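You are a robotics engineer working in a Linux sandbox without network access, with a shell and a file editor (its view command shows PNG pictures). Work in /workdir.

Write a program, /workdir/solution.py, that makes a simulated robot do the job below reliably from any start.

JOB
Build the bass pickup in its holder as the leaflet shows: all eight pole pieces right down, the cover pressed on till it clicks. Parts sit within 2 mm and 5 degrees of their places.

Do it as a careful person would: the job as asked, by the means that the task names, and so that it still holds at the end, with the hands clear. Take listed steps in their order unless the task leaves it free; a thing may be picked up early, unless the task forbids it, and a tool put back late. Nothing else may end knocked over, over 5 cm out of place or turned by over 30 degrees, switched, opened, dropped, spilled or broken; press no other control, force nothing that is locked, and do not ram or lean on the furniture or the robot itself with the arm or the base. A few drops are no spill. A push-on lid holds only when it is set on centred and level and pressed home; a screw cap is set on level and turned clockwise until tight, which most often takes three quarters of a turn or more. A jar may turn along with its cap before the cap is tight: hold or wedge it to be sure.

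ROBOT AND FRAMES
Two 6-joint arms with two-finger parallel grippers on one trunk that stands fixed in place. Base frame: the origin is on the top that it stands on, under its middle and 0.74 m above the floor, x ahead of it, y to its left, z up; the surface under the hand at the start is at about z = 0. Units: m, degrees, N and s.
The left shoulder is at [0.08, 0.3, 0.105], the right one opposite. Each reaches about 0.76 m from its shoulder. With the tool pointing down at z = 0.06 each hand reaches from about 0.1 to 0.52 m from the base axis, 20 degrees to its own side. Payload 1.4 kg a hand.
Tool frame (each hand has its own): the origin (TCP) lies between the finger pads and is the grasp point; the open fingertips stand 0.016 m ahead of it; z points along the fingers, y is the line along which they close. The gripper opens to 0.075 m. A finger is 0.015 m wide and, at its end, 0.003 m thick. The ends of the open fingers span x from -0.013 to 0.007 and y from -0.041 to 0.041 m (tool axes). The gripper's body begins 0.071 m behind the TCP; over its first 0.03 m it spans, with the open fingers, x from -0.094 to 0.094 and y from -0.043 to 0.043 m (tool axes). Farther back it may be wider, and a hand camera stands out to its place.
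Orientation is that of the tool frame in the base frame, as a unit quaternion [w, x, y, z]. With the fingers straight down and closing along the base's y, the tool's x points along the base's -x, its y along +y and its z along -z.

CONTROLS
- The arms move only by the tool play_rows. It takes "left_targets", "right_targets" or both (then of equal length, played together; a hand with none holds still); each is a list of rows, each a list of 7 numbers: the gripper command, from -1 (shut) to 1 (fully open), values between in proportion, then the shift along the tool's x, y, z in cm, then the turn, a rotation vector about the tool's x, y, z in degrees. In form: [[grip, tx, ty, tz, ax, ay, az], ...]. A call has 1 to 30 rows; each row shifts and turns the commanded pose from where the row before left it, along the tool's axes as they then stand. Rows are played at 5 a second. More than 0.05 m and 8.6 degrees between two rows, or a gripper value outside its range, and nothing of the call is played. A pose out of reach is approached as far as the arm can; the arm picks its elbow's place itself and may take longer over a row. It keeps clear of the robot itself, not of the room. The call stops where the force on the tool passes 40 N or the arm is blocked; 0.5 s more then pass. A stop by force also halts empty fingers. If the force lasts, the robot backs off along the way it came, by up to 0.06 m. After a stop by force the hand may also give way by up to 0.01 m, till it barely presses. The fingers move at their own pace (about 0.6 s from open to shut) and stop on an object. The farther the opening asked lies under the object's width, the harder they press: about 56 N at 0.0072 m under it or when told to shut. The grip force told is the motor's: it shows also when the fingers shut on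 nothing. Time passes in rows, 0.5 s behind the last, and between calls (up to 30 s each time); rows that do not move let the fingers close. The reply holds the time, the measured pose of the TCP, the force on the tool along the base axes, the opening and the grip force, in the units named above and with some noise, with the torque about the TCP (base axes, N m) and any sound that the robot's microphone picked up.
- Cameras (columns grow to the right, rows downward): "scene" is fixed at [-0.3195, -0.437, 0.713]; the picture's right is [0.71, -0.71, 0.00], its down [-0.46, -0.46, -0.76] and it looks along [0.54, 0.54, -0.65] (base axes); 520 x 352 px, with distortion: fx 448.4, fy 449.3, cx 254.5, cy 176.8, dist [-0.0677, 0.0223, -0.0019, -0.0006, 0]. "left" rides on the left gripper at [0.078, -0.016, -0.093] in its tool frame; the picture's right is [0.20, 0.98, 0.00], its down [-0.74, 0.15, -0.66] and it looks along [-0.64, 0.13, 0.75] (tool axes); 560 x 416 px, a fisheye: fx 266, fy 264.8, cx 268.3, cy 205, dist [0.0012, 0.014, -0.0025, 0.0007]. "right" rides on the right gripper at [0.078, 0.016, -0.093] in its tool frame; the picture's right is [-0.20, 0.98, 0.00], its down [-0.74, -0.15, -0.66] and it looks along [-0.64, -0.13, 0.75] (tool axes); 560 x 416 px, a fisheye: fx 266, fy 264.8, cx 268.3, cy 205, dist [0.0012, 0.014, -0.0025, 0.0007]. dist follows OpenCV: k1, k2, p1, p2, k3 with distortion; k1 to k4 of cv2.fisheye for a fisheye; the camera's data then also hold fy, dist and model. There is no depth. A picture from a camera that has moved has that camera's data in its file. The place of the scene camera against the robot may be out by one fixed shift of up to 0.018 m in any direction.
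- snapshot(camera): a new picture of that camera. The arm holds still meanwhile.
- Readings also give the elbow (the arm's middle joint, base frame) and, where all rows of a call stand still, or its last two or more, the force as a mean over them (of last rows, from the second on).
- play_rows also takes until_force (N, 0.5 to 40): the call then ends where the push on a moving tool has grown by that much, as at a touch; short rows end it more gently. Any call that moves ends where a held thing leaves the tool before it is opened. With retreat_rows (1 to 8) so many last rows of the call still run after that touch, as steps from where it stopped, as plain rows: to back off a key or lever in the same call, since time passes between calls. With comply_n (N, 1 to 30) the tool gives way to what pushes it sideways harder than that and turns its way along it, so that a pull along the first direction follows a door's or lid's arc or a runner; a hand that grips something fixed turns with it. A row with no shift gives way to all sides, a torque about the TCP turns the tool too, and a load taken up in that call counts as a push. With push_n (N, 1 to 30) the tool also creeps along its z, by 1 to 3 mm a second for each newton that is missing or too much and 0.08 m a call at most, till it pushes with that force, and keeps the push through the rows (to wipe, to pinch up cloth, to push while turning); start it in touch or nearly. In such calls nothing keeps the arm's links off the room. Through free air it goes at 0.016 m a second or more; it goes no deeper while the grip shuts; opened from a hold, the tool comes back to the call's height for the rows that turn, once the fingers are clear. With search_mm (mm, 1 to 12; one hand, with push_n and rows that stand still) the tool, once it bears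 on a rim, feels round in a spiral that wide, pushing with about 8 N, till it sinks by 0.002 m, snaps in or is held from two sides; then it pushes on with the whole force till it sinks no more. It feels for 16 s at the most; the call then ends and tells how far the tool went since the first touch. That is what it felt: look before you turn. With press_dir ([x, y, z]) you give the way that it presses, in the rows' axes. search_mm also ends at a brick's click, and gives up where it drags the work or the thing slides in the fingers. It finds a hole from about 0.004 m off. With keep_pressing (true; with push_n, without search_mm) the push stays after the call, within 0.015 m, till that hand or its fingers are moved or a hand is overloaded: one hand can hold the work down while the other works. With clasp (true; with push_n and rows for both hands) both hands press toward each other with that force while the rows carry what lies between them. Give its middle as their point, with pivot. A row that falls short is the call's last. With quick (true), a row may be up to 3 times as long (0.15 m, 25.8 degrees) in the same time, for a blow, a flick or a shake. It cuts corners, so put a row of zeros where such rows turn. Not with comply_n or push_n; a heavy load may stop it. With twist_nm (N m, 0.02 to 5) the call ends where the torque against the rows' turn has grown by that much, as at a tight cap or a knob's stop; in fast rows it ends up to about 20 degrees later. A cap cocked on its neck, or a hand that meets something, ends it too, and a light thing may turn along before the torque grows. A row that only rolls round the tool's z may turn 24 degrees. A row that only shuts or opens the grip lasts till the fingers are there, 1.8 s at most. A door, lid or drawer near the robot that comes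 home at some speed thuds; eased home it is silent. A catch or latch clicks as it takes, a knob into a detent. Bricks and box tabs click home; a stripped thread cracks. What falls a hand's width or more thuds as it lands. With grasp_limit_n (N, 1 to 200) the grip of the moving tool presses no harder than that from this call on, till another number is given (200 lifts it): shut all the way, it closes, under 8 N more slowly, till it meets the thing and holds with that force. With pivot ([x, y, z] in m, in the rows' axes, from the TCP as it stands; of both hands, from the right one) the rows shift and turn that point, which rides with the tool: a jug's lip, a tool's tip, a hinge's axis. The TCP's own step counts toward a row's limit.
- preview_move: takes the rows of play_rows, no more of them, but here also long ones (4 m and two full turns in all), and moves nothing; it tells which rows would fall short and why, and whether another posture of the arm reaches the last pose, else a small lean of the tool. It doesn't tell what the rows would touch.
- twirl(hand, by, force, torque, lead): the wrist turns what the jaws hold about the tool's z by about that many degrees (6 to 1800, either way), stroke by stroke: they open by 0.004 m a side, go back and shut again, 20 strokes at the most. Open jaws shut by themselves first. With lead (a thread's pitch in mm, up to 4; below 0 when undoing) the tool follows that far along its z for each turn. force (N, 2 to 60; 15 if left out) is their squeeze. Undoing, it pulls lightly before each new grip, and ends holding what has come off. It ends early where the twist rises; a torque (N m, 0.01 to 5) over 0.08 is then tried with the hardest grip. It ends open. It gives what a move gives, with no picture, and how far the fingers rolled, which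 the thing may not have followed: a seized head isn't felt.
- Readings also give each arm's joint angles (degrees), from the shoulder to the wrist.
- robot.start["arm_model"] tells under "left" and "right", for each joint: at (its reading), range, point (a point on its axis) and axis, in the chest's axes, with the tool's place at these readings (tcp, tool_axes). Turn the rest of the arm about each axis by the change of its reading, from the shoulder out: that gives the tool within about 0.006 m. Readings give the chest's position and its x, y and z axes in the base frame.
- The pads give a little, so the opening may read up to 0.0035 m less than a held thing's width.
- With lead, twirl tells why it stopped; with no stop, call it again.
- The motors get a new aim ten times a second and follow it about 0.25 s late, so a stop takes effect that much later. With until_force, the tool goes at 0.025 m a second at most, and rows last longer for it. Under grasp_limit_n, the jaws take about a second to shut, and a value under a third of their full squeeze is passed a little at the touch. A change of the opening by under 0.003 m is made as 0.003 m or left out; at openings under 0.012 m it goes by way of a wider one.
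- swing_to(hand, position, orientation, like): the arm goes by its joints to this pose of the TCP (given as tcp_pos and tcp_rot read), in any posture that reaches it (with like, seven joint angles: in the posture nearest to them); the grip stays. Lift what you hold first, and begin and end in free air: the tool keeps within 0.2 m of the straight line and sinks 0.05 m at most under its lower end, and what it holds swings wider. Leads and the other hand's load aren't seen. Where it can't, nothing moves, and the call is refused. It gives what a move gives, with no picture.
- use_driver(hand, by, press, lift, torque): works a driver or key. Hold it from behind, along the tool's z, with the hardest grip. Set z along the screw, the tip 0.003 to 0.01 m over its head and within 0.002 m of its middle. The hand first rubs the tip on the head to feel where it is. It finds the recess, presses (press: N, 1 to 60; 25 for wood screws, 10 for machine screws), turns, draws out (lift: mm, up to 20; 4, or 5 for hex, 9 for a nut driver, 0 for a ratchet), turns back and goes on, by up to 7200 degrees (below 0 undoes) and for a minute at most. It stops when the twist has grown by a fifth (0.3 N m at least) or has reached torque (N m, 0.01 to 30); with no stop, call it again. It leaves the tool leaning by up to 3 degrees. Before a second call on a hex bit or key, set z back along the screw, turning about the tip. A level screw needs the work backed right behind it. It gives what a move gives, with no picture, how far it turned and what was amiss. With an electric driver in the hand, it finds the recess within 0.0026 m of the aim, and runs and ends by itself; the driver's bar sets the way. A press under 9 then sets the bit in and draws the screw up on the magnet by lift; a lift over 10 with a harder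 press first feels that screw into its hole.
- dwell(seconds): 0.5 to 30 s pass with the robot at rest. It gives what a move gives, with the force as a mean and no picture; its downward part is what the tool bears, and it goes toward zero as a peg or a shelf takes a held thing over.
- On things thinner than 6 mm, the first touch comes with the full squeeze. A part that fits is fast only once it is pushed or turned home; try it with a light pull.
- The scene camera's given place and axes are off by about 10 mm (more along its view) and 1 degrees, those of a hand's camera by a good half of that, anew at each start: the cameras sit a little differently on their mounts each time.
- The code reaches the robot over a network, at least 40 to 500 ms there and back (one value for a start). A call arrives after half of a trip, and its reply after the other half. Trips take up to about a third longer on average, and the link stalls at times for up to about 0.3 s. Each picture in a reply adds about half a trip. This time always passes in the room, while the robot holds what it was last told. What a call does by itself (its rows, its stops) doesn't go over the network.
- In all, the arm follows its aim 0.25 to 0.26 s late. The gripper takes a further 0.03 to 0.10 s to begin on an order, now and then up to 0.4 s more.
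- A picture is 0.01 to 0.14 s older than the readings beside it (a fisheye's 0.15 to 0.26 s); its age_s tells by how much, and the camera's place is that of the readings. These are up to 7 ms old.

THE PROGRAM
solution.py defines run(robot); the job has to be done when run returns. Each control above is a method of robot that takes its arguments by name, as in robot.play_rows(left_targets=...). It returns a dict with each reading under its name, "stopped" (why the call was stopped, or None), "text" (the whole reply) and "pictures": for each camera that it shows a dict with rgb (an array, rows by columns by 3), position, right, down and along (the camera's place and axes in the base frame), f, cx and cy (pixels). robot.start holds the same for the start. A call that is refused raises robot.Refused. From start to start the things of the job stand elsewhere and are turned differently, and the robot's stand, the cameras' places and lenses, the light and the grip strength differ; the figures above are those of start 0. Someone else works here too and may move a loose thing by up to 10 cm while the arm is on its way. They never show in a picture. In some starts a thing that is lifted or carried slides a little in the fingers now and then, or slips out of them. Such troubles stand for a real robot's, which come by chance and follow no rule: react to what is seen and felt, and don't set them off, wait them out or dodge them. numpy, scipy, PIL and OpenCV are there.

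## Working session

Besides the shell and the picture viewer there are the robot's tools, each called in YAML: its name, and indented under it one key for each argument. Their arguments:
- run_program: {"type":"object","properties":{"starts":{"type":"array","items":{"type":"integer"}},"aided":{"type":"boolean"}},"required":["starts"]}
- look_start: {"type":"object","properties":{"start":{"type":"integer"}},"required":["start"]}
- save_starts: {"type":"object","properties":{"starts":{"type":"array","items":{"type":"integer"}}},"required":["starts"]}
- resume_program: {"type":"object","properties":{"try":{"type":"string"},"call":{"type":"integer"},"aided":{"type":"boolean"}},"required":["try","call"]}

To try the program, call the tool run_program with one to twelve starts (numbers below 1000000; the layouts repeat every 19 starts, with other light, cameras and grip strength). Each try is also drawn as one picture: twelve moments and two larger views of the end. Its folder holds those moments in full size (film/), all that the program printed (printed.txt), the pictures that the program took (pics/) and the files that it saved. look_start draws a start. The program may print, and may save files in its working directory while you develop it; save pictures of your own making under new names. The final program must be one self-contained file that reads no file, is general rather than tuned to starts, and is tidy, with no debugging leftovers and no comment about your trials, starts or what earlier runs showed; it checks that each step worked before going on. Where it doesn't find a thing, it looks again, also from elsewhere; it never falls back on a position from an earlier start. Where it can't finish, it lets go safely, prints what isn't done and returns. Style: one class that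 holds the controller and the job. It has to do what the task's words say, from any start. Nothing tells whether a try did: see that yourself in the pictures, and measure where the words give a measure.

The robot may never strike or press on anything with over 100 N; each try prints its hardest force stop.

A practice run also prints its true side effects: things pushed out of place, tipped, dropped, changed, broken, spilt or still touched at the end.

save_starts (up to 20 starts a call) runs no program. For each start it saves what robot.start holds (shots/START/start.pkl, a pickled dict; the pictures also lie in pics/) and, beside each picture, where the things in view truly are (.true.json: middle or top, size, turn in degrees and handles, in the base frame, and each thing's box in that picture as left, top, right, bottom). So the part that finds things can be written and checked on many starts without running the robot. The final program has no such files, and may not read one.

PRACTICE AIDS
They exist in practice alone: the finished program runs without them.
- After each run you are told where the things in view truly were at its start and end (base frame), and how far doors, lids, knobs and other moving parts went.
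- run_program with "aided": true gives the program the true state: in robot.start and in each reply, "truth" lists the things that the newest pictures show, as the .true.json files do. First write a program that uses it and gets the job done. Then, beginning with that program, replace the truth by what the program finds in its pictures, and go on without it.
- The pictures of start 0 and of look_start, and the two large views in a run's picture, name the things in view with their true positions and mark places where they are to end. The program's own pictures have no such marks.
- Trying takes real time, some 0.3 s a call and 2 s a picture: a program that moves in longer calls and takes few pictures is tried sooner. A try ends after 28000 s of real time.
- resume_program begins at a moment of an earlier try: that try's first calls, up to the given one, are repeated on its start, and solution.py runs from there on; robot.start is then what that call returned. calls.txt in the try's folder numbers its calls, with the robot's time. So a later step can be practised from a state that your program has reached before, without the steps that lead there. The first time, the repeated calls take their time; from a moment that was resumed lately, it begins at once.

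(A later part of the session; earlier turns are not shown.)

```bash
cd /workdir; python3 -c "
import json
for i in range(19):
    th={}
    for c in ['scene','left','right']:
        for t in json.load(open(f'shots/{i}/pics/000_{c}.true.json'))['things']:
            th[(t['name'],tuple(t['centre']))]=t
    print('---',i, json.load(open(f'shots/{i}/pics/000_scene.json'))['position'])
    for k,t in sorted(th.items()):
        print('  ',t['name'],t['centre'],t['size'] if t['name']!='pole piece' or i<2 else '',t['yaw'],t['tilt'],t['foot_top_z'], {a:b for a,b in t.items() if a not in ('name','centre','size','yaw','tilt','foot_top_z','box')} or '')
" | cut -c1-130 | head -330
```

```text
--- 0 [-0.3195, -0.437, 0.713]
   leaflet [0.515, -0.021, 0.133] [0.42, 0.193, 0.265] -88.0 0 [0.0, 0.265] 
   pickup baseplate [0.235, 0.295, 0.023] [0.098, 0.054, 0.01] -91.0 0 [0.018, 0.028] 
   pickup coil [0.108, 0.126, 0.007] [0.09, 0.022, 0.014] -102.0 0 [0.0, 0.014] 
   pickup coil [0.364, 0.169, 0.007] [0.09, 0.022, 0.014] 85.0 0 [0.0, 0.014] 
   pickup cover [0.361, -0.147, 0.009] [0.097, 0.053, 0.018] -93.0 0 [0.0, 0.018] 
   plate rest [0.235, 0.295, 0.009] [0.12, 0.04, 0.018] -91.0 0 [0.0, 0.018] 
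   pole block [0.229, -0.147, 0.006] [0.145, 0.08, 0.011] -88.0 0 [0.0, 0.011] 
   pole piece [0.097, -0.164, 0.011] [0.01, 0.01, 0.021] 66.0 0 [0.0, 0.021] 
   pole piece [0.168, -0.002, 0.011] [0.01, 0.01, 0.021] -46.0 0 [0.0, 0.021] 
   pole piece [0.193, -0.04, 0.011] [0.01, 0.01, 0.021] 88.0 0 [0.0, 0.021] 
   pole piece [0.207, -0.166, 0.015] [0.01, 0.01, 0.021] -88.0 0 [0.004, 0.025] 
   pole piece [0.25, -0.128, 0.015] [0.01, 0.01, 0.021] -88.0 0 [0.004, 0.025] 
   pole piece [0.253, -0.2, 0.015] [0.01, 0.01, 0.021] -88.0 0 [0.004, 0.025] 
   pole piece [0.355, -0.028, 0.011] [0.01, 0.01, 0.021] 70.0 0 [0.0, 0.021] 
   pole piece [0.372, 0.062, 0.011] [0.01, 0.01, 0.021] 72.0 0 [0.0, 0.021] 
--- 1 [0.0416, -0.0195, 1.0183]
   leaflet [0.605, 0.152, 0.133] [0.42, 0.193, 0.265] -92.0 0 [0.0, 0.265] 
   pickup baseplate [0.191, 0.207, 0.023] [0.098, 0.054, 0.01] -102.0 0 [0.018, 0.028] 
   pickup coil [0.392, 0.258, 0.007] [0.09, 0.022, 0.014] -175.0 0 [0.0, 0.014] 
   pickup coil [0.397, 0.042, 0.007] [0.09, 0.022, 0.014] -100.0 0 [0.0, 0.014] 
   pickup cover [0.415, -0.157, 0.009] [0.097, 0.053, 0.018] -92.0 0 [0.0, 0.018] 
   plate rest [0.191, 0.207, 0.009] [0.12, 0.04, 0.018] -102.0 0 [0.0, 0.018] 
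   pole block [0.263, -0.123, 0.006] [0.145, 0.08, 0.011] -79.0 0 [0.0, 0.011] 
   pole piece [0.245, -0.145, 0.015] [0.01, 0.01, 0.021] -79.0 0 [0.004, 0.025] 
   pole piece [0.274, -0.065, 0.015] [0.01, 0.01, 0.021] -79.0 0 [0.004, 0.025] 
   pole piece [0.275, -0.252, 0.011] [0.01, 0.01, 0.021] -150.0 0 [0.0, 0.021] 
   pole piece [0.281, -0.101, 0.015] [0.01, 0.01, 0.021] -79.0 0 [0.004, 0.025] 
   pole piece [0.288, -0.136, 0.015] [0.01, 0.01, 0.021] -79.0 0 [0.004, 0.025] 
   pole piece [0.387, -0.259, 0.011] [0.01, 0.01, 0.021] 53.0 0 [0.0, 0.021] 
--- 2 [-0.2238, 0.2888, 0.739]
   leaflet [0.599, -0.06, 0.133] [0.42, 0.193, 0.265] -81.0 0 [0.0, 0.265] 
   pickup baseplate [0.197, 0.218, 0.023] [0.098, 0.054, 0.01] -112.0 0 [0.018, 0.028] 
   pickup coil [0.4, 0.178, 0.007] [0.09, 0.022, 0.014] -46.0 0 [0.0, 0.014] 
   pickup coil [0.416, 0.016, 0.007] [0.09, 0.022, 0.014] -92.0 0 [0.0, 0.014] 
   pickup cover [0.418, -0.189, 0.009] [0.097, 0.053, 0.018] -93.0 0 [0.0, 0.018] 
   plate rest [0.197, 0.218, 0.009] [0.12, 0.04, 0.018] -112.0 0 [0.0, 0.018] 
   pole block [0.297, -0.18, 0.006] [0.145, 0.08, 0.011] -90.0 0 [0.0, 0.011] 
   pole piece [0.173, -0.027, 0.011]  -35.0 0 [0.0, 0.021] 
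   pole piece [0.208, -0.207, 0.011]  153.0 0 [0.0, 0.021] 
   pole piece [0.211, -0.093, 0.011]  28.0 0 [0.0, 0.021] 
   pole piece [0.235, -0.174, 0.011]  82.0 0 [0.0, 0.021] 
   pole piece [0.319, -0.319, 0.011]  -43.0 0 [0.0, 0.021] 
   pole piece [0.319, -0.162, 0.015]  -90.0 0 [0.004, 0.025] 
   pole piece [0.319, -0.126, 0.015]  -90.0 0 [0.004, 0.025] 
   pole piece [0.368, -0.23, 0.011]  -91.0 0 [0.0, 0.021] 
--- 3 [-0.2149, -0.4982, 0.7078]
   leaflet [0.606, 0.161, 0.133] [0.42, 0.193, 0.265] -89.0 0 [0.0, 0.265] 
   pickup baseplate [0.184, 0.355, 0.023] [0.098, 0.054, 0.01] -81.0 0 [0.018, 0.028] 
   pickup coil [0.181, 0.186, 0.007] [0.09, 0.022, 0.014] 19.0 0 [0.0, 0.014] 
   pickup coil [0.443, 0.218, 0.007] [0.09, 0.022, 0.014] -90.0 0 [0.0, 0.014] 
   pickup cover [0.44, 0.001, 0.009] [0.097, 0.053, 0.018] -109.0 0 [0.0, 0.018] 
   plate rest [0.184, 0.355, 0.009] [0.12, 0.04, 0.018] -81.0 0 [0.0, 0.018] 
   pole block [0.297, 0.02, 0.006] [0.145, 0.08, 0.011] -90.0 0 [0.0, 0.011] 
   pole piece [0.087, 0.006, 0.011]  -166.0 0 [0.0, 0.021] 
   pole piece [0.187, 0.131, 0.011]  52.0 0 [0.0, 0.021] 
   pole piece [0.223, 0.009, 0.011]  -146.0 0 [0.0, 0.021] 
   pole piece [0.227, 0.139, 0.011]  63.0 0 [0.0, 0.021] 
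   pole piece [0.299, 0.115, 0.011]  -152.0 0 [0.0, 0.021] 
   pole piece [0.319, -0.034, 0.015]  -90.0 0 [0.004, 0.025] 
   pole piece [0.319, 0.038, 0.015]  -90.0 0 [0.004, 0.025] 
   pole piece [0.46, 0.099, 0.011]  -80.0 0 [0.0, 0.021] 
--- 4 [-0.2336, -0.3907, 0.7565]
   leaflet [0.602, 0.234, 0.133] [0.42, 0.193, 0.265] -91.0 0 [0.0, 0.265] 
   pickup baseplate [0.222, 0.286, 0.023] [0.098, 0.054, 0.01] -77.0 0 [0.018, 0.028] 
   pickup coil [0.237, 0.459, 0.007] [0.09, 0.022, 0.014] -146.0 0 [0.0, 0.014] 
   pickup coil [0.427, 0.184, 0.007] [0.09, 0.022, 0.014] -26.0 0 [0.0, 0.014] 
   pickup cover [0.409, -0.041, 0.009] [0.097, 0.053, 0.018] -81.0 0 [0.0, 0.018] 
   plate rest [0.222, 0.286, 0.009] [0.12, 0.04, 0.018] -77.0 0 [0.0, 0.018] 
   pole block [0.296, -0.102, 0.006] [0.145, 0.08, 0.011] -104.0 0 [0.0, 0.011] 
   pole piece [0.129, -0.147, 0.011]  -74.0 0 [0.0, 0.021] 
   pole piece [0.233, 0.01, 0.011]  36.0 0 [0.0, 0.021] 
   pole piece [0.271, -0.114, 0.015]  -104.0 0 [0.004, 0.025] 
   pole piece [0.305, -0.16, 0.015]  -104.0 0 [0.004, 0.025] 
   pole piece [0.313, -0.125, 0.015]  -104.0 0 [0.004, 0.025] 
   pole piece [0.322, -0.09, 0.015]  -104.0 0 [0.004, 0.025] 
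   pole piece [0.33, -0.055, 0.015]  -104.0 0 [0.004, 0.025] 
   pole piece [0.33, 0.013, 0.011]  47.0 0 [0.0, 0.021] 
--- 5 [-0.1566, -0.3245, 0.8393]
   leaflet [0.602, 0.016, 0.133] [0.42, 0.193, 0.265] -92.0 0 [0.0, 0.265] 
   pickup baseplate [0.299, 0.353, 0.023] [0.098, 0.054, 0.01] -93.0 0 [0.018, 0.028] 
   pickup coil [0.152, 0.275, 0.007] [0.09, 0.022, 0.014] -107.0 0 [0.0, 0.014] 
   pickup coil [0.422, 0.183, 0.007] [0.09, 0.022, 0.014] -92.0 0 [0.0, 0.014] 
   pickup cover [0.441, -0.077, 0.009] [0.097, 0.053, 0.018] -85.0 0 [0.0, 0.018] 
   plate rest [0.299, 0.353, 0.009] [0.12, 0.04, 0.018] -93.0 0 [0.0, 0.018] 
   pole block [0.29, -0.084, 0.006] [0.145, 0.08, 0.011] -99.0 0 [0.0, 0.011] 
   pole piece [0.115, -0.176, 0.011]  150.0 0 [0.0, 0.021] 
   pole piece [0.181, -0.05, 0.011]  6.0 0 [0.0, 0.021] 
   pole piece [0.303, -0.141, 0.015]  -99.0 0 [0.004, 0.025] 
   pole piece [0.309, -0.106, 0.015]  -99.0 0 [0.004, 0.025] 
   pole piece [0.315, -0.07, 0.015]  -99.0 0 [0.004, 0.025] 
   pole piece [0.32, -0.035, 0.015]  -99.0 0 [0.004, 0.025] 
--- 6 [0.0809, -0.777, 0.3277]
   leaflet [0.605, 0.027, 0.133] [0.42, 0.193, 0.265] -85.0 0 [0.0, 0.265] 
   pickup baseplate [0.198, 0.212, 0.023] [0.098, 0.054, 0.01] -82.0 0 [0.018, 0.028] 
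   pickup coil [0.152, 0.052, 0.007] [0.09, 0.022, 0.014] 23.0 0 [0.0, 0.014] 
   pickup coil [0.401, 0.152, 0.007] [0.09, 0.022, 0.014] 3.0 0 [0.0, 0.014] 
   pickup cover [0.42, -0.142, 0.009] [0.097, 0.053, 0.018] -93.0 0 [0.0, 0.018] 
   plate rest [0.198, 0.212, 0.009] [0.12, 0.04, 0.018] -82.0 0 [0.0, 0.018] 
   pole block [0.292, -0.205, 0.006] [0.145, 0.08, 0.011] -94.0 0 [0.0, 0.011] 
   pole piece [0.17, -0.176, 0.011]  133.0 0 [0.0, 0.021] 
   pole piece [0.207, -0.109, 0.011]  25.0 0 [0.0, 0.021] 
   pole piece [0.269, -0.222, 0.015]  -94.0 0 [0.004, 0.025] 
   pole piece [0.31, -0.261, 0.015]  -94.0 0 [0.004, 0.025] 
   pole piece [0.317, -0.153, 0.015]  -94.0 0 [0.004, 0.025] 
   pole piece [0.326, -0.102, 0.011]  60.0 0 [0.0, 0.021] 
   pole piece [0.329, -0.319, 0.011]  96.0 0 [0.0, 0.021] 
   pole piece [0.44, -0.044, 0.011]  -12.0 0 [0.0, 0.021] 
--- 7 [-0.1265, 0.2824, 0.8398]
   leaflet [0.603, 0.069, 0.133] [0.42, 0.193, 0.265] -83.0 0 [0.0, 0.265] 
   pickup baseplate [0.265, 0.252, 0.023] [0.098, 0.054, 0.01] -103.0 0 [0.018, 0.028] 
   pickup coil [0.196, 0.029, 0.007] [0.09, 0.022, 0.014] 106.0 0 [0.0, 0.014] 
   pickup coil [0.396, 0.247, 0.007] [0.09, 0.022, 0.014] 62.0 0 [0.0, 0.014] 
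   pickup cover [0.409, -0.133, 0.009] [0.097, 0.053, 0.018] -97.0 0 [0.0, 0.018] 
   plate rest [0.265, 0.252, 0.009] [0.12, 0.04, 0.018] -103.0 0 [0.0, 0.018] 
   pole block [0.297, -0.18, 0.006] [0.145, 0.08, 0.011] -90.0 0 [0.0, 0.011] 
   pole piece [0.114, -0.03, 0.011]  -5.0 0 [0.0, 0.021] 
   pole piece [0.115, -0.125, 0.011]  -146.0 0 [0.0, 0.021] 
   pole piece [0.196, -0.076, 0.011]  -117.0 0 [0.0, 0.021] 
   pole piece [0.229, -0.1, 0.011]  85.0 0 [0.0, 0.021] 
   pole piece [0.319, -0.198, 0.015]  -90.0 0 [0.004, 0.025] 
   pole piece [0.319, -0.126, 0.015]  -90.0 0 [0.004, 0.025] 
   pole piece [0.357, -0.101, 0.011]  5.0 0 [0.0, 0.021] 
   pole piece [0.386, -0.307, 0.011]  -80.0 0 [0.0, 0.021] 
--- 8 [0.0952, 0.1855, 0.9389]
   leaflet [0.589, -0.015, 0.133] [0.42, 0.193, 0.265] -96.0 0 [0.0, 0.265] 
   pickup baseplate [0.399, 0.248, 0.023] [0.098, 0.054, 0.01] -65.0 0 [0.018, 0.028] 
   pickup coil [0.217, 0.107, 0.007] [0.09, 0.022, 0.014] 28.0 0 [0.0, 0.014] 
   pickup coil [0.267, 0.224, 0.007] [0.09, 0.022, 0.014] -171.0 0 [0.0, 0.014] 
   pickup cover [0.415, -0.167, 0.009] [0.097, 0.053, 0.018] -90.0 0 [0.0, 0.018] 
   plate rest [0.399, 0.248, 0.009] [0.12, 0.04, 0.018] -65.0 0 [0.0, 0.018] 
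   pole block [0.297, -0.13, 0.006] [0.145, 0.08, 0.011] -90.0 0 [0.0, 0.011] 
   pole piece [0.317, -0.235, 0.011]  135.0 0 [0.0, 0.021] 
   pole piece [0.319, -0.184, 0.015]  -90.0 0 [0.004, 0.025] 
   pole piece [0.319, -0.148, 0.015]  -90.0 0 [0.004, 0.025] 
   pole piece [0.319, -0.076, 0.015]  -90.0 0 [0.004, 0.025] 
--- 9 [0.088, 0.0213, 0.9926]
   leaflet [0.58, 0.076, 0.133] [0.42, 0.193, 0.265] -90.0 0 [0.0, 0.265] 
   pickup baseplate [0.276, 0.207, 0.023] [0.098, 0.054, 0.01] -68.0 0 [0.018, 0.028] 
   pickup coil [0.206, 0.066, 0.007] [0.09, 0.022, 0.014] 48.0 0 [0.0, 0.014] 
   pickup coil [0.381, 0.234, 0.007] [0.09, 0.022, 0.014] -44.0 0 [0.0, 0.014] 
   pickup cover [0.428, -0.07, 0.009] [0.097, 0.053, 0.018] -96.0 0 [0.0, 0.018] 
   plate rest [0.276, 0.207, 0.009] [0.12, 0.04, 0.018] -68.0 0 [0.0, 0.018] 
   pole block [0.3, -0.221, 0.006] [0.145, 0.08, 0.011] -91.0 0 [0.0, 0.011] 
   pole piece [0.277, -0.239, 0.015]  -91.0 0 [0.004, 0.025] 
   pole piece [0.321, -0.275, 0.015]  -91.0 0 [0.004, 0.025] 
   pole piece [0.321, -0.239, 0.015]  -91.0 0 [0.004, 0.025] 
   pole piece [0.322, -0.203, 0.015]  -91.0 0 [0.004, 0.025] 
--- 10 [-0.2726, -0.9316, 0.751]
   leaflet [0.553, -0.164, 0.133] [0.42, 0.193, 0.265] -91.0 0 [0.0, 0.265] 
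   pickup baseplate [0.267, 0.195, 0.023] [0.098, 0.054, 0.01] -84.0 0 [0.018, 0.028] 
   pickup coil [0.209, 0.003, 0.007] [0.09, 0.022, 0.014] 53.0 0 [0.0, 0.014] 
   pickup coil [0.343, 0.135, 0.007] [0.09, 0.022, 0.014] -73.0 0 [0.0, 0.014] 
   pickup cover [0.405, -0.229, 0.009] [0.097, 0.053, 0.018] -90.0 0 [0.0, 0.018] 
   plate rest [0.267, 0.195, 0.009] [0.12, 0.04, 0.018] -84.0 0 [0.0, 0.018] 
   pole block [0.297, -0.23, 0.006] [0.145, 0.08, 0.011] -90.0 0 [0.0, 0.011] 
   pole piece [0.216, -0.281, 0.011]  10.0 0 [0.0, 0.021] 
   pole piece [0.231, -0.25, 0.011]  155.0 0 [0.0, 0.021] 
   pole piece [0.234, -0.134, 0.011]  -168.0 0 [0.0, 0.021] 
   pole piece [0.275, -0.248, 0.015]  -90.0 0 [0.004, 0.025] 
   pole piece [0.319, -0.284, 0.015]  -90.0 0 [0.004, 0.025] 
   pole piece [0.319, -0.176, 0.015]  -90.0 0 [0.004, 0.025] 
   pole piece [0.356, -0.219, 0.011]  113.0 0 [0.0, 0.021] 
--- 11 [0.033, 0.0391, 0.9878]
   leaflet [0.606, 0.053, 0.133] [0.42, 0.193, 0.265] -85.0 0 [0.0, 0.265] 
   pickup baseplate [0.268, 0.247, 0.023] [0.098, 0.054, 0.01] -67.0 0 [0.018, 0.028] 
   pickup coil [0.359, 0.21, 0.007] [0.09, 0.022, 0.014] 104.0 0 [0.0, 0.014] 
   pickup coil [0.432, 0.284, 0.007] [0.09, 0.022, 0.014] -86.0 0 [0.0, 0.014] 
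   pickup cover [0.402, -0.167, 0.009] [0.097, 0.053, 0.018] -93.0 0 [0.0, 0.018] 
   plate rest [0.268, 0.247, 0.009] [0.12, 0.04, 0.018] -67.0 0 [0.0, 0.018] 
   pole block [0.297, -0.13, 0.006] [0.145, 0.08, 0.011] -90.0 0 [0.0, 0.011] 
   pole piece [0.316, -0.299, 0.011]  -75.0 0 [0.0, 0.021] 
   pole piece [0.319, -0.148, 0.015]  -90.0 0 [0.004, 0.025] 
   pole piece [0.319, -0.076, 0.015]  -90.0 0 [0.004, 0.025] 
   pole piece [0.368, -0.065, 0.011]  145.0 0 [0.0, 0.021] 
--- 12 [-0.1942, -0.4816, 0.7506]
   leaflet [0.566, 0.157, 0.133] [0.42, 0.193, 0.265] -88.0 0 [0.0, 0.265] 
   pickup baseplate [0.265, 0.239, 0.023] [0.098, 0.054, 0.01] -68.0 0 [0.018, 0.028] 
   pickup coil [0.17, 0.153, 0.007] [0.09, 0.022, 0.014] -84.0 0 [0.0, 0.014] 
   pickup coil [0.387, 0.205, 0.007] [0.09, 0.022, 0.014] -66.0 0 [0.0, 0.014] 
   pickup cover [0.43, -0.131, 0.009] [0.097, 0.053, 0.018] -76.0 0 [0.0, 0.018] 
   plate rest [0.265, 0.239, 0.009] [0.12, 0.04, 0.018] -68.0 0 [0.0, 0.018] 
   pole block [0.296, -0.132, 0.006] [0.145, 0.08, 0.011] -91.0 0 [0.0, 0.011] 
   pole piece [0.08, -0.068, 0.011]  129.0 0 [0.0, 0.021] 
   pole piece [0.168, 0.038, 0.011]  39.0 0 [0.0, 0.021] 
   pole piece [0.231, -0.26, 0.011]  27.0 0 [0.0, 0.021] 
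   pole piece [0.274, -0.113, 0.015]  -91.0 0 [0.004, 0.025] 
   pole piece [0.316, -0.186, 0.015]  -91.0 0 [0.004, 0.025] 
   pole piece [0.317, -0.15, 0.015]  -91.0 0 [0.004, 0.025] 
   pole piece [0.318, -0.114, 0.015]  -91.0 0 [0.004, 0.025] 
   pole piece [0.319, -0.078, 0.015]  -91.0 0 [0.004, 0.025] 
--- 13 [-0.1927, -0.4422, 0.752]
   leaflet [0.596, 0.042, 0.133] [0.42, 0.193, 0.265] -85.0 0 [0.0, 0.265] 
   pickup baseplate [0.358, 0.236, 0.023] [0.098, 0.054, 0.01] -118.0 0 [0.018, 0.028] 
   pickup coil [0.15, 0.153, 0.007] [0.09, 0.022, 0.014] -90.0 0 [0.0, 0.014] 
   pickup coil [0.422, 0.103, 0.007] [0.09, 0.022, 0.014] -178.0 0 [0.0, 0.014] 
   pickup cover [0.436, -0.162, 0.009] [0.097, 0.053, 0.018] -86.0 0 [0.0, 0.018] 
   plate rest [0.358, 0.236, 0.009] [0.12, 0.04, 0.018] -118.0 0 [0.0, 0.018] 
   pole block [0.297, -0.18, 0.006] [0.145, 0.08, 0.011] -90.0 0 [0.0, 0.011] 
   pole piece [0.101, -0.005, 0.011]  145.0 0 [0.0, 0.021] 
   pole piece [0.168, -0.193, 0.011]  -52.0 0 [0.0, 0.021] 
   pole piece [0.243, -0.27, 0.011]  26.0 0 [0.0, 0.021] 
   pole piece [0.275, -0.162, 0.015]  -90.0 0 [0.004, 0.025] 
   pole piece [0.319, -0.162, 0.015]  -90.0 0 [0.004, 0.025] 
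   pole piece [0.319, -0.126, 0.015]  -90.0 0 [0.004, 0.025] 
   pole piece [0.368, -0.081, 0.011]  30.0 0 [0.0, 0.021] 
--- 14 [0.0733, -0.77, 0.3437]
   leaflet [0.591, 0.232, 0.133] [0.42, 0.193, 0.265] -88.0 0 [0.0, 0.265] 
   pickup baseplate [0.242, 0.353, 0.023] [0.098, 0.054, 0.01] -70.0 0 [0.018, 0.028] 
   pickup coil [0.401, 0.23, 0.007] [0.09, 0.022, 0.014] -17.0 0 [0.0, 0.014] 
   pickup cover [0.464, -0.073, 0.009] [0.097, 0.053, 0.018] -128.0 0 [0.0, 0.018] 
   plate rest [0.242, 0.353, 0.009] [0.12, 0.04, 0.018] -70.0 0 [0.0, 0.018] 
   pole block [0.278, -0.083, 0.006] [0.145, 0.08, 0.011] -96.0 0 [0.0, 0.011] 
   pole piece [0.172, -0.198, 0.011]  77.0 0 [0.0, 0.021] 
   pole piece [0.225, 0.132, 0.011]  167.0 0 [0.0, 0.021] 
   pole piece [0.254, -0.099, 0.015]  -96.0 0 [0.004, 0.025] 
   pole piece [0.294, -0.139, 0.015]  -96.0 0 [0.004, 0.025] 
   pole piece [0.302, -0.068, 0.015]  -96.0 0 [0.004, 0.025] 
   pole piece [0.306, -0.032, 0.015]  -96.0 0 [0.004, 0.025] 
   pole piece [0.323, -0.103, 0.011]  23.0 0 [0.0, 0.021] 
--- 15 [-0.0586, -0.0492, 0.9548]
   leaflet [0.624, -0.035, 0.133] [0.42, 0.193, 0.265] -93.0 0 [0.0, 0.265] 
   pickup baseplate [0.198, 0.173, 0.023] [0.098, 0.054, 0.01] -125.0 0 [0.018, 0.028] 
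   pickup coil [0.41, -0.073, 0.007] [0.09, 0.022, 0.014] 41.0 0 [0.0, 0.014] 
   pickup coil [0.423, 0.055, 0.007] [0.09, 0.022, 0.014] 102.0 0 [0.0, 0.014] 
   pickup cover [0.396, -0.224, 0.009] [0.097, 0.053, 0.018] -91.0 0 [0.0, 0.018] 
   plate rest [0.198, 0.173, 0.009] [0.12, 0.04, 0.018] -125.0 0 [0.0, 0.018] 
   pole block [0.297, -0.18, 0.006] [0.145, 0.08, 0.011] -90.0 0 [0.0, 0.011] 
   pole piece [0.224, -0.248, 0.011]  64.0 0 [0.0, 0.021] 
   pole piece [0.319, -0.234, 0.015]  -90.0 0 [0.004, 0.025] 
   pole piece [0.319, -0.198, 0.015]  -90.0 0 [0.004, 0.025] 
   pole piece [0.319, -0.162, 0.015]  -90.0 0 [0.004, 0.025] 
   pole piece [0.319, -0.126, 0.015]  -90.0 0 [0.004, 0.025] 
--- 16 [-0.0955, -0.4125, 0.7942]
   leaflet [0.593, 0.037, 0.133] [0.42, 0.193, 0.265] -98.0 0 [0.0, 0.265] 
   pickup baseplate [0.228, 0.225, 0.023] [0.098, 0.054, 0.01] -69.0 0 [0.018, 0.028] 
   pickup coil [0.178, 0.088, 0.007] [0.09, 0.022, 0.014] -131.0 0 [0.0, 0.014] 
   pickup coil [0.363, 0.173, 0.007] [0.09, 0.022, 0.014] 114.0 0 [0.0, 0.014] 
   pickup cover [0.409, -0.123, 0.009] [0.097, 0.053, 0.018] -78.0 0 [0.0, 0.018] 
   plate rest [0.228, 0.225, 0.009] [0.12, 0.04, 0.018] -69.0 0 [0.0, 0.018] 
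   pole block [0.297, -0.18, 0.006] [0.145, 0.08, 0.011] -90.0 0 [0.0, 0.011] 
   pole piece [0.068, -0.149, 0.011]  145.0 0 [0.0, 0.021] 
   pole piece [0.172, -0.074, 0.011]  -33.0 0 [0.0, 0.021] 
   pole piece [0.215, -0.145, 0.011]  17.0 0 [0.0, 0.021] 
   pole piece [0.251, -0.172, 0.011]  18.0 0 [0.0, 0.021] 
   pole piece [0.319, -0.234, 0.015]  -90.0 0 [0.004, 0.025] 
   pole piece [0.319, -0.162, 0.015]  -90.0 0 [0.004, 0.025] 
   pole piece [0.376, -0.208, 0.011]  154.0 0 [0.0, 0.021] 
   pole piece [0.39, 0.003, 0.011]  38.0 0 [0.0, 0.021] 
--- 17 [-0.2577, -0.4557, 0.678]
   leaflet [0.618, 0.158, 0.133] [0.42, 0.193, 0.265] -88.0 0 [0.0, 0.265] 
   pickup baseplate [0.319, 0.36, 0.023] [0.098, 0.054, 0.01] -124.0 0 [0.018, 0.028] 
   pickup coil [0.411, 0.143, 0.007] [0.09, 0.022, 0.014] -28.0 0 [0.0, 0.014] 
   pickup coil [0.447, 0.209, 0.007] [0.09, 0.022, 0.014] -6.0 0 [0.0, 0.014] 
   pickup cover [0.444, 0.0, 0.009] [0.097, 0.053, 0.018] -62.0 0 [0.0, 0.018] 
   plate rest [0.319, 0.36, 0.009] [0.12, 0.04, 0.018] -124.0 0 [0.0, 0.018] 
   pole block [0.273, -0.091, 0.006] [0.145, 0.08, 0.011] -85.0 0 [0.0, 0.011] 
   pole piece [0.107, -0.156, 0.011]  174.0 0 [0.0, 0.021] 
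   pole piece [0.122, -0.045, 0.011]  74.0 0 [0.0, 0.021] 
   pole piece [0.147, 0.02, 0.011]  -32.0 0 [0.0, 0.021] 
   pole piece [0.152, -0.077, 0.011]  79.0 0 [0.0, 0.021] 
   pole piece [0.179, -0.127, 0.011]  -168.0 0 [0.0, 0.021] 
   pole piece [0.291, -0.035, 0.015]  -85.0 0 [0.004, 0.025] 
   pole piece [0.377, -0.082, 0.011]  -171.0 0 [0.0, 0.021] 
   pole piece [0.42, -0.122, 0.011]  153.0 0 [0.0, 0.021] 
--- 18 [0.1258, -0.7399, 0.6718]
   leaflet [0.599, -0.14, 0.133] [0.42, 0.193, 0.265] -89.0 0 [0.0, 0.265] 
   pickup baseplate [0.166, 0.064, 0.023] [0.098, 0.054, 0.01] -110.0 0 [0.018, 0.028] 
   pickup coil [0.391, 0.101, 0.007] [0.09, 0.022, 0.014] 73.0 0 [0.0, 0.014] 
   pickup coil [0.425, -0.012, 0.007] [0.09, 0.022, 0.014] 169.0 0 [0.0, 0.014] 
   pickup cover [0.428, -0.256, 0.009] [0.097, 0.053, 0.018] -12.0 0 [0.0, 0.018] 
   pole block [0.297, -0.28, 0.006] [0.145, 0.08, 0.011] -90.0 0 [0.0, 0.011] 
   pole piece [0.153, -0.171, 0.011]  7.0 0 [0.0, 0.021] 
   pole piece [0.177, -0.243, 0.011]  -168.0 0 [0.0, 0.021] 
   pole piece [0.205, -0.393, 0.011]  -25.0 0 [0.0, 0.021] 
   pole piece [0.319, -0.298, 0.015]  -90.0 0 [0.004, 0.025] 
   pole piece [0.319, -0.262, 0.015]  -90.0 0 [0.004, 0.025] 
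   pole piece [0.319, -0.226, 0.015]  -90.0 0 [0.004, 0.025] 
   pole piece [0.417, -0.362, 0.011]  16.0 0 [0.0, 0.021] 
```

View /workdir/runs/002_start1/pics/000_scene.png

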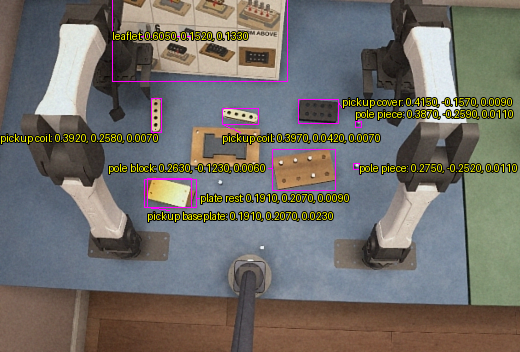

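```bash
mkdir -p /workdir/dev; cd /workdir; cat > dev/base0.py <<'EOF'
import numpy as np, pickle, time
from scipy.spatial.transform import Rotation as Rot
LOG=[]
def q2R(q): return Rot.from_quat([q[1],q[2],q[3],q[0]]).as_matrix()
def R2q(R):
    q=Rot.from_matrix(R).as_quat(); return [float(q[3]),float(q[0]),float(q[1]),float(q[2])]
DOWN=np.diag([-1.,1,-1])
def down(yaw=0,pitch=0):
    return Rot.from_euler('z',yaw,degrees=True).as_matrix()@Rot.from_euler('y',pitch,degrees=True).as_matrix()@DOWN
def call(robot,name,**k):
    try:
        r=getattr(robot,name)(**k)
    except robot.Refused as e:
        print('REFUSED',name,e); return None
    LOG.append((name,k,r))
    return r
def save():
    pickle.dump(LOG,open('log.pkl','wb'))
EOF
cat dev/base0.py > solution.py; cat >> solution.py <<'EOF'
def run(robot):
    print(robot.start.keys())
    print(robot.start.get('truth'))
    def sw(h,p,R,pic=True):
        r=call(robot,'swing_to',hand=h,position=list(p),orientation=R2q(R))
        if r is None: return
        print('SW',h,p); print(r['text']); print(list(r.keys()), list(r.get('pictures',{}).keys()))
        if pic:
            r=call(robot,'snapshot',camera=h); print(r['text']); print(list(r.keys()))
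    sw('left',[0.36,0.25,0.2],down(0,-30))
    sw('left',[0.40,0.15,0.2],down(0,-30))
    sw('left',[0.40,0.05,0.2],down(0,-30))
    sw('left',[0.40,0.25,0.12],down(0,-25))
    sw('left',[0.40,0.10,0.12],down(0,-25))
    sw('left',[0.32,0.07,0.10],down(0,0))
    sw('left',[0.30,0.07,0.07],down(0,0))
    sw('left',[0.32,0.07,0.12],down(0,25))
    sw('left',[0.2,0.2,0.10],down(0,0))
    sw('left',[0.2,0.2,0.07],down(0,0))
    sw('left',[0.39,0.258,0.07],down(0,0))
    r=call(robot,'play_rows',left_targets=[[1,0,0,-1,0,0,0]]*3); print(r['text'],list(r['pictures'].keys()))
    r=call(robot,'play_rows',left_targets=[[-1,0,0,0,0,0,0]]*5); print(r['text'],list(r['pictures'].keys()))
    r=call(robot,'snapshot',camera='left')
    sw('right',[0.41,-0.157,0.07],down(0,0))
    sw('right',[0.27,-0.12,0.07],down(0,0))
    r=call(robot,'dwell',seconds=0.5); print(r['text'])
    r=call(robot,'preview_move',right_targets=[[1,0,0,-10,0,0,0],[1,0,0,0,0,0,170]]); print(r)
    save()
EOF
```

```text
(no output)
```

run_program:
  starts: [1]
  aided: true

```text
start 1: the program ran to its end; ended at 27 s after 30 calls; force stops 0; side effects: none; picture: runs/003_start1/film.png
truly, at the start (base frame, m): pickup baseplate middle [0.191, 0.207, 0.023], turned -102.0 degrees; pickup coil middle [0.397, 0.042, 0.007], turned -100.0 degrees; pickup coil middle [0.392, 0.258, 0.007], turned -175.0 degrees; pole piece middle [0.245, -0.145, 0.015], turned -79.0 degrees; pole piece middle [0.387, -0.259, 0.011], turned 53.0 degrees; pole piece middle [0.274, -0.065, 0.015], turned -79.0 degrees; pole piece middle [0.281, -0.101, 0.015], turned -79.0 degrees; pole piece middle [0.288, -0.136, 0.015], turned -79.0 degrees; pole piece middle [0.275, -0.252, 0.011], turned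 -150.0 degrees; pickup cover middle [0.415, -0.157, 0.009], turned -92.0 degrees; leaflet middle [0.605, 0.152, 0.133], turned -92.0 degrees; pole block middle [0.263, -0.123, 0.006], turned -79.0 degrees; plate rest middle [0.191, 0.207, 0.009], turned -102.0 degrees
truly, at the end (base frame, m): pickup baseplate middle [0.191, 0.207, 0.023], turned -102.0 degrees; pickup coil middle [0.397, 0.042, 0.007], turned -100.0 degrees; pickup coil middle [0.392, 0.258, 0.007], turned -175.0 degrees; pole piece middle [0.22, 0.082, 0.011], turned -113.0 degrees; pole piece middle [0.245, -0.145, 0.015], turned -79.0 degrees; pole piece middle [0.274, -0.065, 0.015], turned -79.0 degrees; pole piece middle [0.281, -0.101, 0.015], turned -79.0 degrees; pole piece middle [0.288, -0.136, 0.015], turned -79.0 degrees; pole piece middle [0.275, -0.252, 0.011], turned -150.0 degrees; pickup cover middle [0.415, -0.157, 0.009], turned -92.0 degrees; pole block middle [0.263, -0.123, 0.006], turned -79.0 degrees; plate rest middle [0.191, 0.207, 0.009], turned -102.0 degrees; leaflet middle [0.605, 0.152, 0.133], turned -92.0 degrees
639]
chest position: [-0.0, -0.0001, 0.1051]
chest axes: [[1.0, 0.0, 0.0], [0.0, 1.0, 0.0], [0.0, 0.0, 1.0]]
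{'stopped': None, 'text': 'right hand would fall short: row 2 (row 2: joint 4, 6 at its end (1 is at the shoulder); short by 0.001 m and 84.0 degrees; no clear posture reaches the last pose from here)', 'right hand would fall short': 'row 2 (row 2: joint 4, 6 at its end (1 is at the shoulder); short by 0.001 m and 84.0 degrees; no clear posture reaches the last pose from here)', 'truth': [{'name': 'pickup baseplate', 'centre': [0.191, 0.207, 0.023], 'size': [0.098, 0.054, 0.01], 'yaw': -102.0, 'tilt': 0, 'foot_top_z': [0.018, 0.028]}, {'name': 'pickup coil', 'centre': [0.397, 0.042, 0.007], 'size': [0.09, 0.022, 0.014], 'yaw': -100.0, 'tilt': 0, 'foot_top_z': [0.0, 0.014]}, {'name': 'pickup coil', 'centre': [0.392, 0.258, 0.007], 'size': [0.09, 0.022, 0.014], 'yaw': -175.0, 'tilt': 0, 'foot_top_z': [0.0, 0.014]}, {'name': 'pole piece', 'centre': [0.22, 0.082, 0.011], 'size': [0.01, 0.01, 0.021], 'yaw': -113.0, 'tilt': 0, 'foot_top_z': [0.0, 0.021]}, {'name': 'pole piece', 'centre': [0.245, -0.145, 0.015], 'size': [0.01, 0.01, 0.021], 'yaw': -79.0, 'tilt': 0, 'foot_top_z': [0.004, 0.025]}, {'name': 'pole piece', 'centre': [0.387, -0.259, 0.011], 'size': [0.01, 0.01, 0.021], 'yaw': 53.0, 'tilt': 0, 'foot_top_z': [0.0, 0.021]}, {'name': 'pole piece', 'centre': [0.274, -0.065, 0.015], 'size': [0.01, 0.01, 0.021], 'yaw': -79.0, 'tilt': 0, 'foot_top_z': [0.004, 0.025]}, {'name': 'pole piece', 'centre': [0.281, -0.101, 0.015], 'size': [0.01, 0.01, 0.021], 'yaw': -79.0, 'tilt': 0, 'foot_top_z': [0.004, 0.025]}, {'name': 'pole piece', 'centre': [0.288, -0.136, 0.015], 'size': [0.01, 0.01, 0.021], 'yaw': -79.0, 'tilt': 0, 'foot_top_z': [0.004, 0.025]}, {'name': 'pole piece', 'centre': [0.275, -0.252, 0.011], 'size': [0.01, 0.01, 0.021], 'yaw': -150.0, 'tilt': 0, 'foot_top_z': [0.0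, 0.021]}, {'name': 'pickup cover', 'centre': [0.415, -0.157, 0.009], 'size': [0.097, 0.053, 0.018], 'yaw': -92.0, 'tilt': 0, 'foot_top_z': [0.0, 0.018]}, {'name': 'pole block', 'centre': [0.263, -0.123, 0.006], 'size': [0.145, 0.08, 0.011], 'yaw': -79.0, 'tilt': 0, 'foot_top_z': [0.0, 0.011]}, {'name': 'plate rest', 'centre': [0.191, 0.207, 0.009], 'size': [0.12, 0.04, 0.018], 'yaw': -102.0, 'tilt': 0, 'foot_top_z': [0.0, 0.018]}, {'name': 'leaflet', 'centre': [0.605, 0.152, 0.133], 'size': [0.42, 0.193, 0.265], 'yaw': -92.0, 'tilt': 0, 'foot_top_z': [0.0, 0.265]}], 'pictures': {}}
```

```bash
cd /workdir/runs/003_start1; ls . pics film; cat calls.txt; cut -c1-400 printed.txt | head -150
```

```text
.:
calls.txt
film
film.png
log.pkl
pics
printed.txt
solution.py

film:
00_0s.png
01_0s.png
02_7s.png
03_7s.png
04_12s.png
05_12s.png
06_17s.png
07_17s.png
08_23s.png
09_23s.png
10_27s.png
11_27s.png

pics:
000_left.json
000_left.png
000_right.json
000_right.png
000_scene.json
000_scene.png
002_left.json
002_left.png
004_left.json
004_left.png
006_left.json
006_left.png
009_left.json
009_left.png
011_left.json
011_left.png
013_left.json
013_left.png
015_left.json
015_left.png
019_left.json
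019_left.png
021_left.json
021_left.png
024_left.json
024_left.png
027_left.json
027_left.png
030_right.json
030_right.png
032_right.json
032_right.png
1 1.3 s swing_to
2 1.6 s snapshot
3 2.9 s swing_to
4 3.2 s snapshot
5 4.6 s swing_to
6 4.9 s snapshot
7 6.5 s swing_to
8 6.8 s snapshot
9 8.2 s swing_to
10 8.5 s snapshot
11 9.8 s swing_to
12 10.1 s snapshot
13 11.4 s swing_to
14 11.7 s snapshot
15 13.6 s swing_to
16 13.8 s snapshot
17 15.1 s swing_to
18 15.3 s snapshot
19 16.9 s swing_to
20 17.2 s snapshot
21 18.8 s play_rows
22 21.0 s play_rows
23 21.3 s snapshot
24 22.7 s swing_to
25 23.0 s snapshot
26 24.6 s swing_to
27 24.9 s snapshot
28 26.3 s dwell
29 26.6 s preview_move
dict_keys(['stopped', 'text', 'time_s', 'left_tcp_pos', 'left_tcp_rot', 'left_contact_force', 'left_moment', 'left_gripper_width', 'left_grasp_force', 'left_joint angles', 'left_elbow', 'right_tcp_pos', 'right_tcp_rot', 'right_contact_force', 'right_moment', 'right_gripper_width', 'right_grasp_force', 'right_joint angles', 'right_elbow', 'chest position', 'chest axes', 'truth', 'pictures', 'arm_mo
[{'name': 'pickup baseplate', 'centre': [0.191, 0.207, 0.023], 'size': [0.098, 0.054, 0.01], 'yaw': -102.0, 'tilt': 0, 'foot_top_z': [0.018, 0.028]}, {'name': 'pickup coil', 'centre': [0.397, 0.042, 0.007], 'size': [0.09, 0.022, 0.014], 'yaw': -100.0, 'tilt': 0, 'foot_top_z': [0.0, 0.014]}, {'name': 'pickup coil', 'centre': [0.392, 0.258, 0.007], 'size': [0.09, 0.022, 0.014], 'yaw': -175.0, 'tilt'
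SW left [0.36, 0.25, 0.2]
time_s: 1.3
left_tcp_pos: [0.3519, 0.2503, 0.2044]
left_tcp_rot: [0.249, 0.01, 0.968, -0.007]
left_contact_force: [-0.1, 0.6, 3.6]
left_moment: [-0.03, 0.14, -0.11]
left_gripper_width: 0.075
left_grasp_force: 0.1
left_joint angles: [10.7, -9.4, 0.0, 96.8, 63.9, 94.1, 8.5]
left_elbow: [0.0371, 0.304, 0.3659]
right_tcp_pos: [0.3992, -0.2926, 0.1221]
right_tcp_rot: [-0.006, 0.004, 1.0, 0.009]
right_contact_force: [0.1, 1.2, 0.2]
right_moment: [0.02, -0.02, -0.03]
right_gripper_width: 0.075
right_grasp_force: 0.0
right_joint angles: [0.6, 25.7, 0.0, 73.7, 81.2, 89.0, 1.1]
right_elbow: [0.195, -0.298, 0.343]
chest position: [-0.0, -0.0001, 0.1051]
chest axes: [[1.0, 0.0, 0.0], [0.0, 1.0, 0.0], [0.0, 0.0, 1.0]]
['stopped', 'text', 'time_s', 'left_tcp_pos', 'left_tcp_rot', 'left_contact_force', 'left_moment', 'left_gripper_width', 'left_grasp_force', 'left_joint angles', 'left_elbow', 'right_tcp_pos', 'right_tcp_rot', 'right_contact_force', 'right_moment', 'right_gripper_width', 'right_grasp_force', 'right_joint angles', 'right_elbow', 'chest position', 'chest axes', 'truth', 'pictures'] []
taken
['stopped', 'text', 'taken', 'truth', 'pictures']
SW left [0.4, 0.15, 0.2]
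time_s: 2.9
left_tcp_pos: [0.3972, 0.1475, 0.1963]
left_tcp_rot: [0.253, 0.021, 0.967, -0.011]
left_contact_force: [-4.8, 3.2, -4.4]
left_moment: [-0.03, -0.04, -0.11]
left_gripper_width: 0.075
left_grasp_force: 0.0
left_joint angles: [26.8, 6.7, 0.0, 83.0, 63.0, 101.1, 21.6]
left_elbow: [0.105, 0.2768, 0.367]
right_tcp_pos: [0.3992, -0.2927, 0.1221]
right_tcp_rot: [-0.006, 0.004, 1.0, 0.009]
right_contact_force: [-0.2, 0.3, -0.8]
right_moment: [0.01, -0.01, 0.05]
right_gripper_width: 0.075
right_grasp_force: 0.0
right_joint angles: [0.6, 25.7, 0.0, 73.7, 81.2, 89.0, 1.1]
right_elbow: [0.1941, -0.2989, 0.3429]
chest position: [-0.0, -0.0001, 0.1051]
chest axes: [[1.0, 0.0, 0.0], [0.0, 1.0, 0.0], [0.0, 0.0, 1.0]]
['stopped', 'text', 'time_s', 'left_tcp_pos', 'left_tcp_rot', 'left_contact_force', 'left_moment', 'left_gripper_width', 'left_grasp_force', 'left_joint angles', 'left_elbow', 'right_tcp_pos', 'right_tcp_rot', 'right_contact_force', 'right_moment', 'right_gripper_width', 'right_grasp_force', 'right_joint angles', 'right_elbow', 'chest position', 'chest axes', 'truth', 'pictures'] []
taken
['stopped', 'text', 'taken', 'truth', 'pictures']
SW left [0.4, 0.05, 0.2]
time_s: 4.6
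left_tcp_pos: [0.3999, 0.0444, 0.2]
left_tcp_rot: [0.261, 0.016, 0.965, -0.017]
left_contact_force: [-5.6, 5.0, -6.4]
left_moment: [-0.12, -0.04, -0.12]
left_gripper_width: 0.075
left_grasp_force: 0.0
left_joint angles: [40.3, 21.1, 0.0, 63.8, 69.6, 107.1, 34.5]
left_elbow: [0.148, 0.2251, 0.3508]
right_tcp_pos: [0.3992, -0.2927, 0.1221]
right_tcp_rot: [-0.006, 0.004, 1.0, 0.009]
right_contact_force: [0.6, -0.4, 0.2]
right_moment: [0.02, -0.01, -0.01]
right_gripper_width: 0.075
right_grasp_force: 0.0
right_joint angles: [0.6, 25.7, 0.0, 73.7, 81.2, 89.0, 1.1]
right_elbow: [0.1941, -0.2989, 0.3429]
chest position: [-0.0, -0.0001, 0.1051]
chest axes: [[1.0, 0.0, 0.0], [0.0, 1.0, 0.0], [0.0, 0.0, 1.0]]
['stopped', 'text', 'time_s', 'left_tcp_pos', 'left_tcp_rot', 'left_contact_force', 'left_moment', 'left_gripper_width', 'left_grasp_force', 'left_joint angles', 'left_elbow', 'right_tcp_pos', 'right_tcp_rot', 'right_contact_force', 'right_moment', 'right_gripper_width', 'right_grasp_force', 'right_joint angles', 'right_elbow', 'chest position', 'chest axes', 'truth', 'pictures'] []
taken
['stopped', 'text', 'taken', 'truth', 'pictures']
SW left [0.4, 0.25, 0.12]
time_s: 6.5
left_tcp_pos: [0.3936, 0.2544, 0.1155]
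left_tcp_rot: [0.192, -0.02, 0.981, 0.018]
left_contact_force: [6.9, -3.0, 2.2]
left_moment: [0.07, 0.16, 0.08]
left_gripper_width: 0.075
left_grasp_force: 0.0
left_joint angles: [9.3, 3.7, 0.0, 103.2, 51.6, 95.9, 10.6]
left_elbow: [0.0961, 0.2942, 0.3679]
right_tcp_pos: [0.3992, -0.2925, 0.1221]
right_tcp_rot: [-0.006, 0.004, 1.0, 0.009]
right_contact_force: [0.2, -0.5, -0.2]
right_moment: [0.01, -0.03, 0.01]
right_gripper_width: 0.075
right_grasp_force: 0.2
right_joint angles: [0.7, 25.7, 0.0, 73.7, 81.2, 89.0, 1.1]
right_elbow: [0.195, -0.2982, 0.3432]
chest position: [-0.0, -0.0001, 0.1051]
chest axes: [[1.0, 0.0001, 0.0], [-0.0001, 1.0, 0.0], [0.0, 0.0, 1.0]]
['stopped', 'text', 'time_s', 'left_tcp_pos', 'left_tcp_rot', 'left_contact_force', 'left_moment', 'left_gripper_width', 'left_grasp_force', 'left_joint angles', 'left_elbow', 'right_tcp_pos', 'right_tcp_rot', 'right_contact_force', 'right_moment', 'right_gripper_width', 'right_grasp_force', 'right_joint angles', 'right_elbow', 'chest position', 'chest axes', 'truth', 'pictures'] []
taken
['stopped', 'text', 'taken', 'truth', 'pictures']
SW left [0.4, 0.1, 0.12]
time_s: 8.2
left_tcp_pos: [0.3979, 0.0939, 0.1203]
left_tcp_rot: [0.22, 0.024, 0.975, -0.018]
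left_contact_force: [-6.6, 4.3, -4.0]
left_moment: [-0.12, -0.07, -0.09]
left_gripper_width: 0.075
left_grasp_force: 0.1
left_joint angles: [33.2, 14.1, 0.0, 90.5, 52.3, 101.3, 28.0]
left_elbow: [0.131, 0.2538, 0.3608]
right_tcp_pos: [0.3992, -0.2927, 0.1221]
right_tcp_rot: [-0.006, 0.004, 1.0, 0.009]
right_contact_force: [0.8, -0.2, -0.4]
right_moment: [0.01, -0.02, 0.03]
right_gripper_width: 0.075
right_grasp_force: 0.0
right_joint angles: [0.6, 25.7, 0.0, 73.7, 81.2, 89.0, 1.1]
right_elbow: [0.1941, -0.299, 0.3431]
chest position: [-0.0, -0.0001, 0.1051]
chest axes: [[1.0, 0.0, 0.0], [0.0, 1.0, 0.0], [0.0, 0.0, 1.0]]
['stopped', 'text', 'time_s', 'left_tcp_pos', 'left_tcp_rot', 'left_contact_force', 'left_moment', 'left_gripper_width', 'left_grasp_force', 'left_joint angles', 'left_elbow', 'right_tcp_pos', 'right_tcp_rot', 'right_contact_force', 'right_moment', 'right_gripper_width', 'right_grasp_force', 'right_joint angles', 'right_elbow', 'chest position', 'chest axes', 'truth', 'pictures'] []
taken
['stopped', 'text', 'taken', 'truth', 'pictures']
SW left [0.32, 0.07, 0.1]
time_s: 9.8
left_tcp_pos: [0.3309, 0.0722, 0.0963]
left_tcp_rot: [0.03, 0.01, 0.999, 0.0]
left_contact_force: [-6.8, 5.0, -3.9]
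left_moment: [0.0, -0.2, -0.08]
left_gripper_width: 0.075
left_grasp_force: 0.0
left_joint angles: [36.8, 23.5, 0.0, 82.1, 71.6, 92.0, 35.7]
left_elbow: [0.1598, 0.225, 0.3469]
right_tcp_pos: [0.3992, -0.2926, 0.1221]
right_tcp_rot: [-0.006, 0.004, 1.0, 0.009]
right_contact_force: [0.5, 0.3, 1.2]
right_moment: [0.01, 0.01, 0.0]
right_gripper_width: 0.075
right_grasp_force: 0.1
right_joint angles: [0.6, 25.7, 0.0, 73.7, 81.2, 89.0, 1.1]
right_elbow: [0.1941, -0.299, 0.3431]
chest position: [-0.0, -0.0001, 0.1051]
chest axes: [[1.0, 0.0, 0.0], [0.0, 1.0, 0.0], [0.0, 0.0, 1.0]]
['stopped', 'text', 'time_s', 'left_tcp_pos', 'left_tcp_rot', 'left_contact_force', 'left_moment', 'left_gripper_width', 'left_grasp_force', 'left_joint angles', 'left_elbow', 'right_tcp_pos', 'right_tcp_rot', 'right_contact_force', 'right_moment', 'right_gripper_width', 'right_grasp_force', 'right_joint angles', 'right_elbow', 'chest position', 'chest axes', 'truth', 'pictures'] []
taken
['stopped', 'text', 'taken', 'truth', 'pictures']
SW left [0.3, 0.07, 0.07]
time_s: 11.4
left_tcp_pos: [0.2979, 0.0789, 0.0643]
left_tcp_rot: [-0.019, 0.005, 1.0, 0.024]
left_contact_force: [7.0, -4.5, 1.1]
left_moment: [0.17, 0.05, -0.1]
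left_gripper_width: 0.075
left_grasp_force: 0.0
left_joint angles: [38.5, 23.3, 0.0, 90.8, 69.3, 90.7, 38.0]
left_elbow: [0.157, 0.223, 0.348]
```

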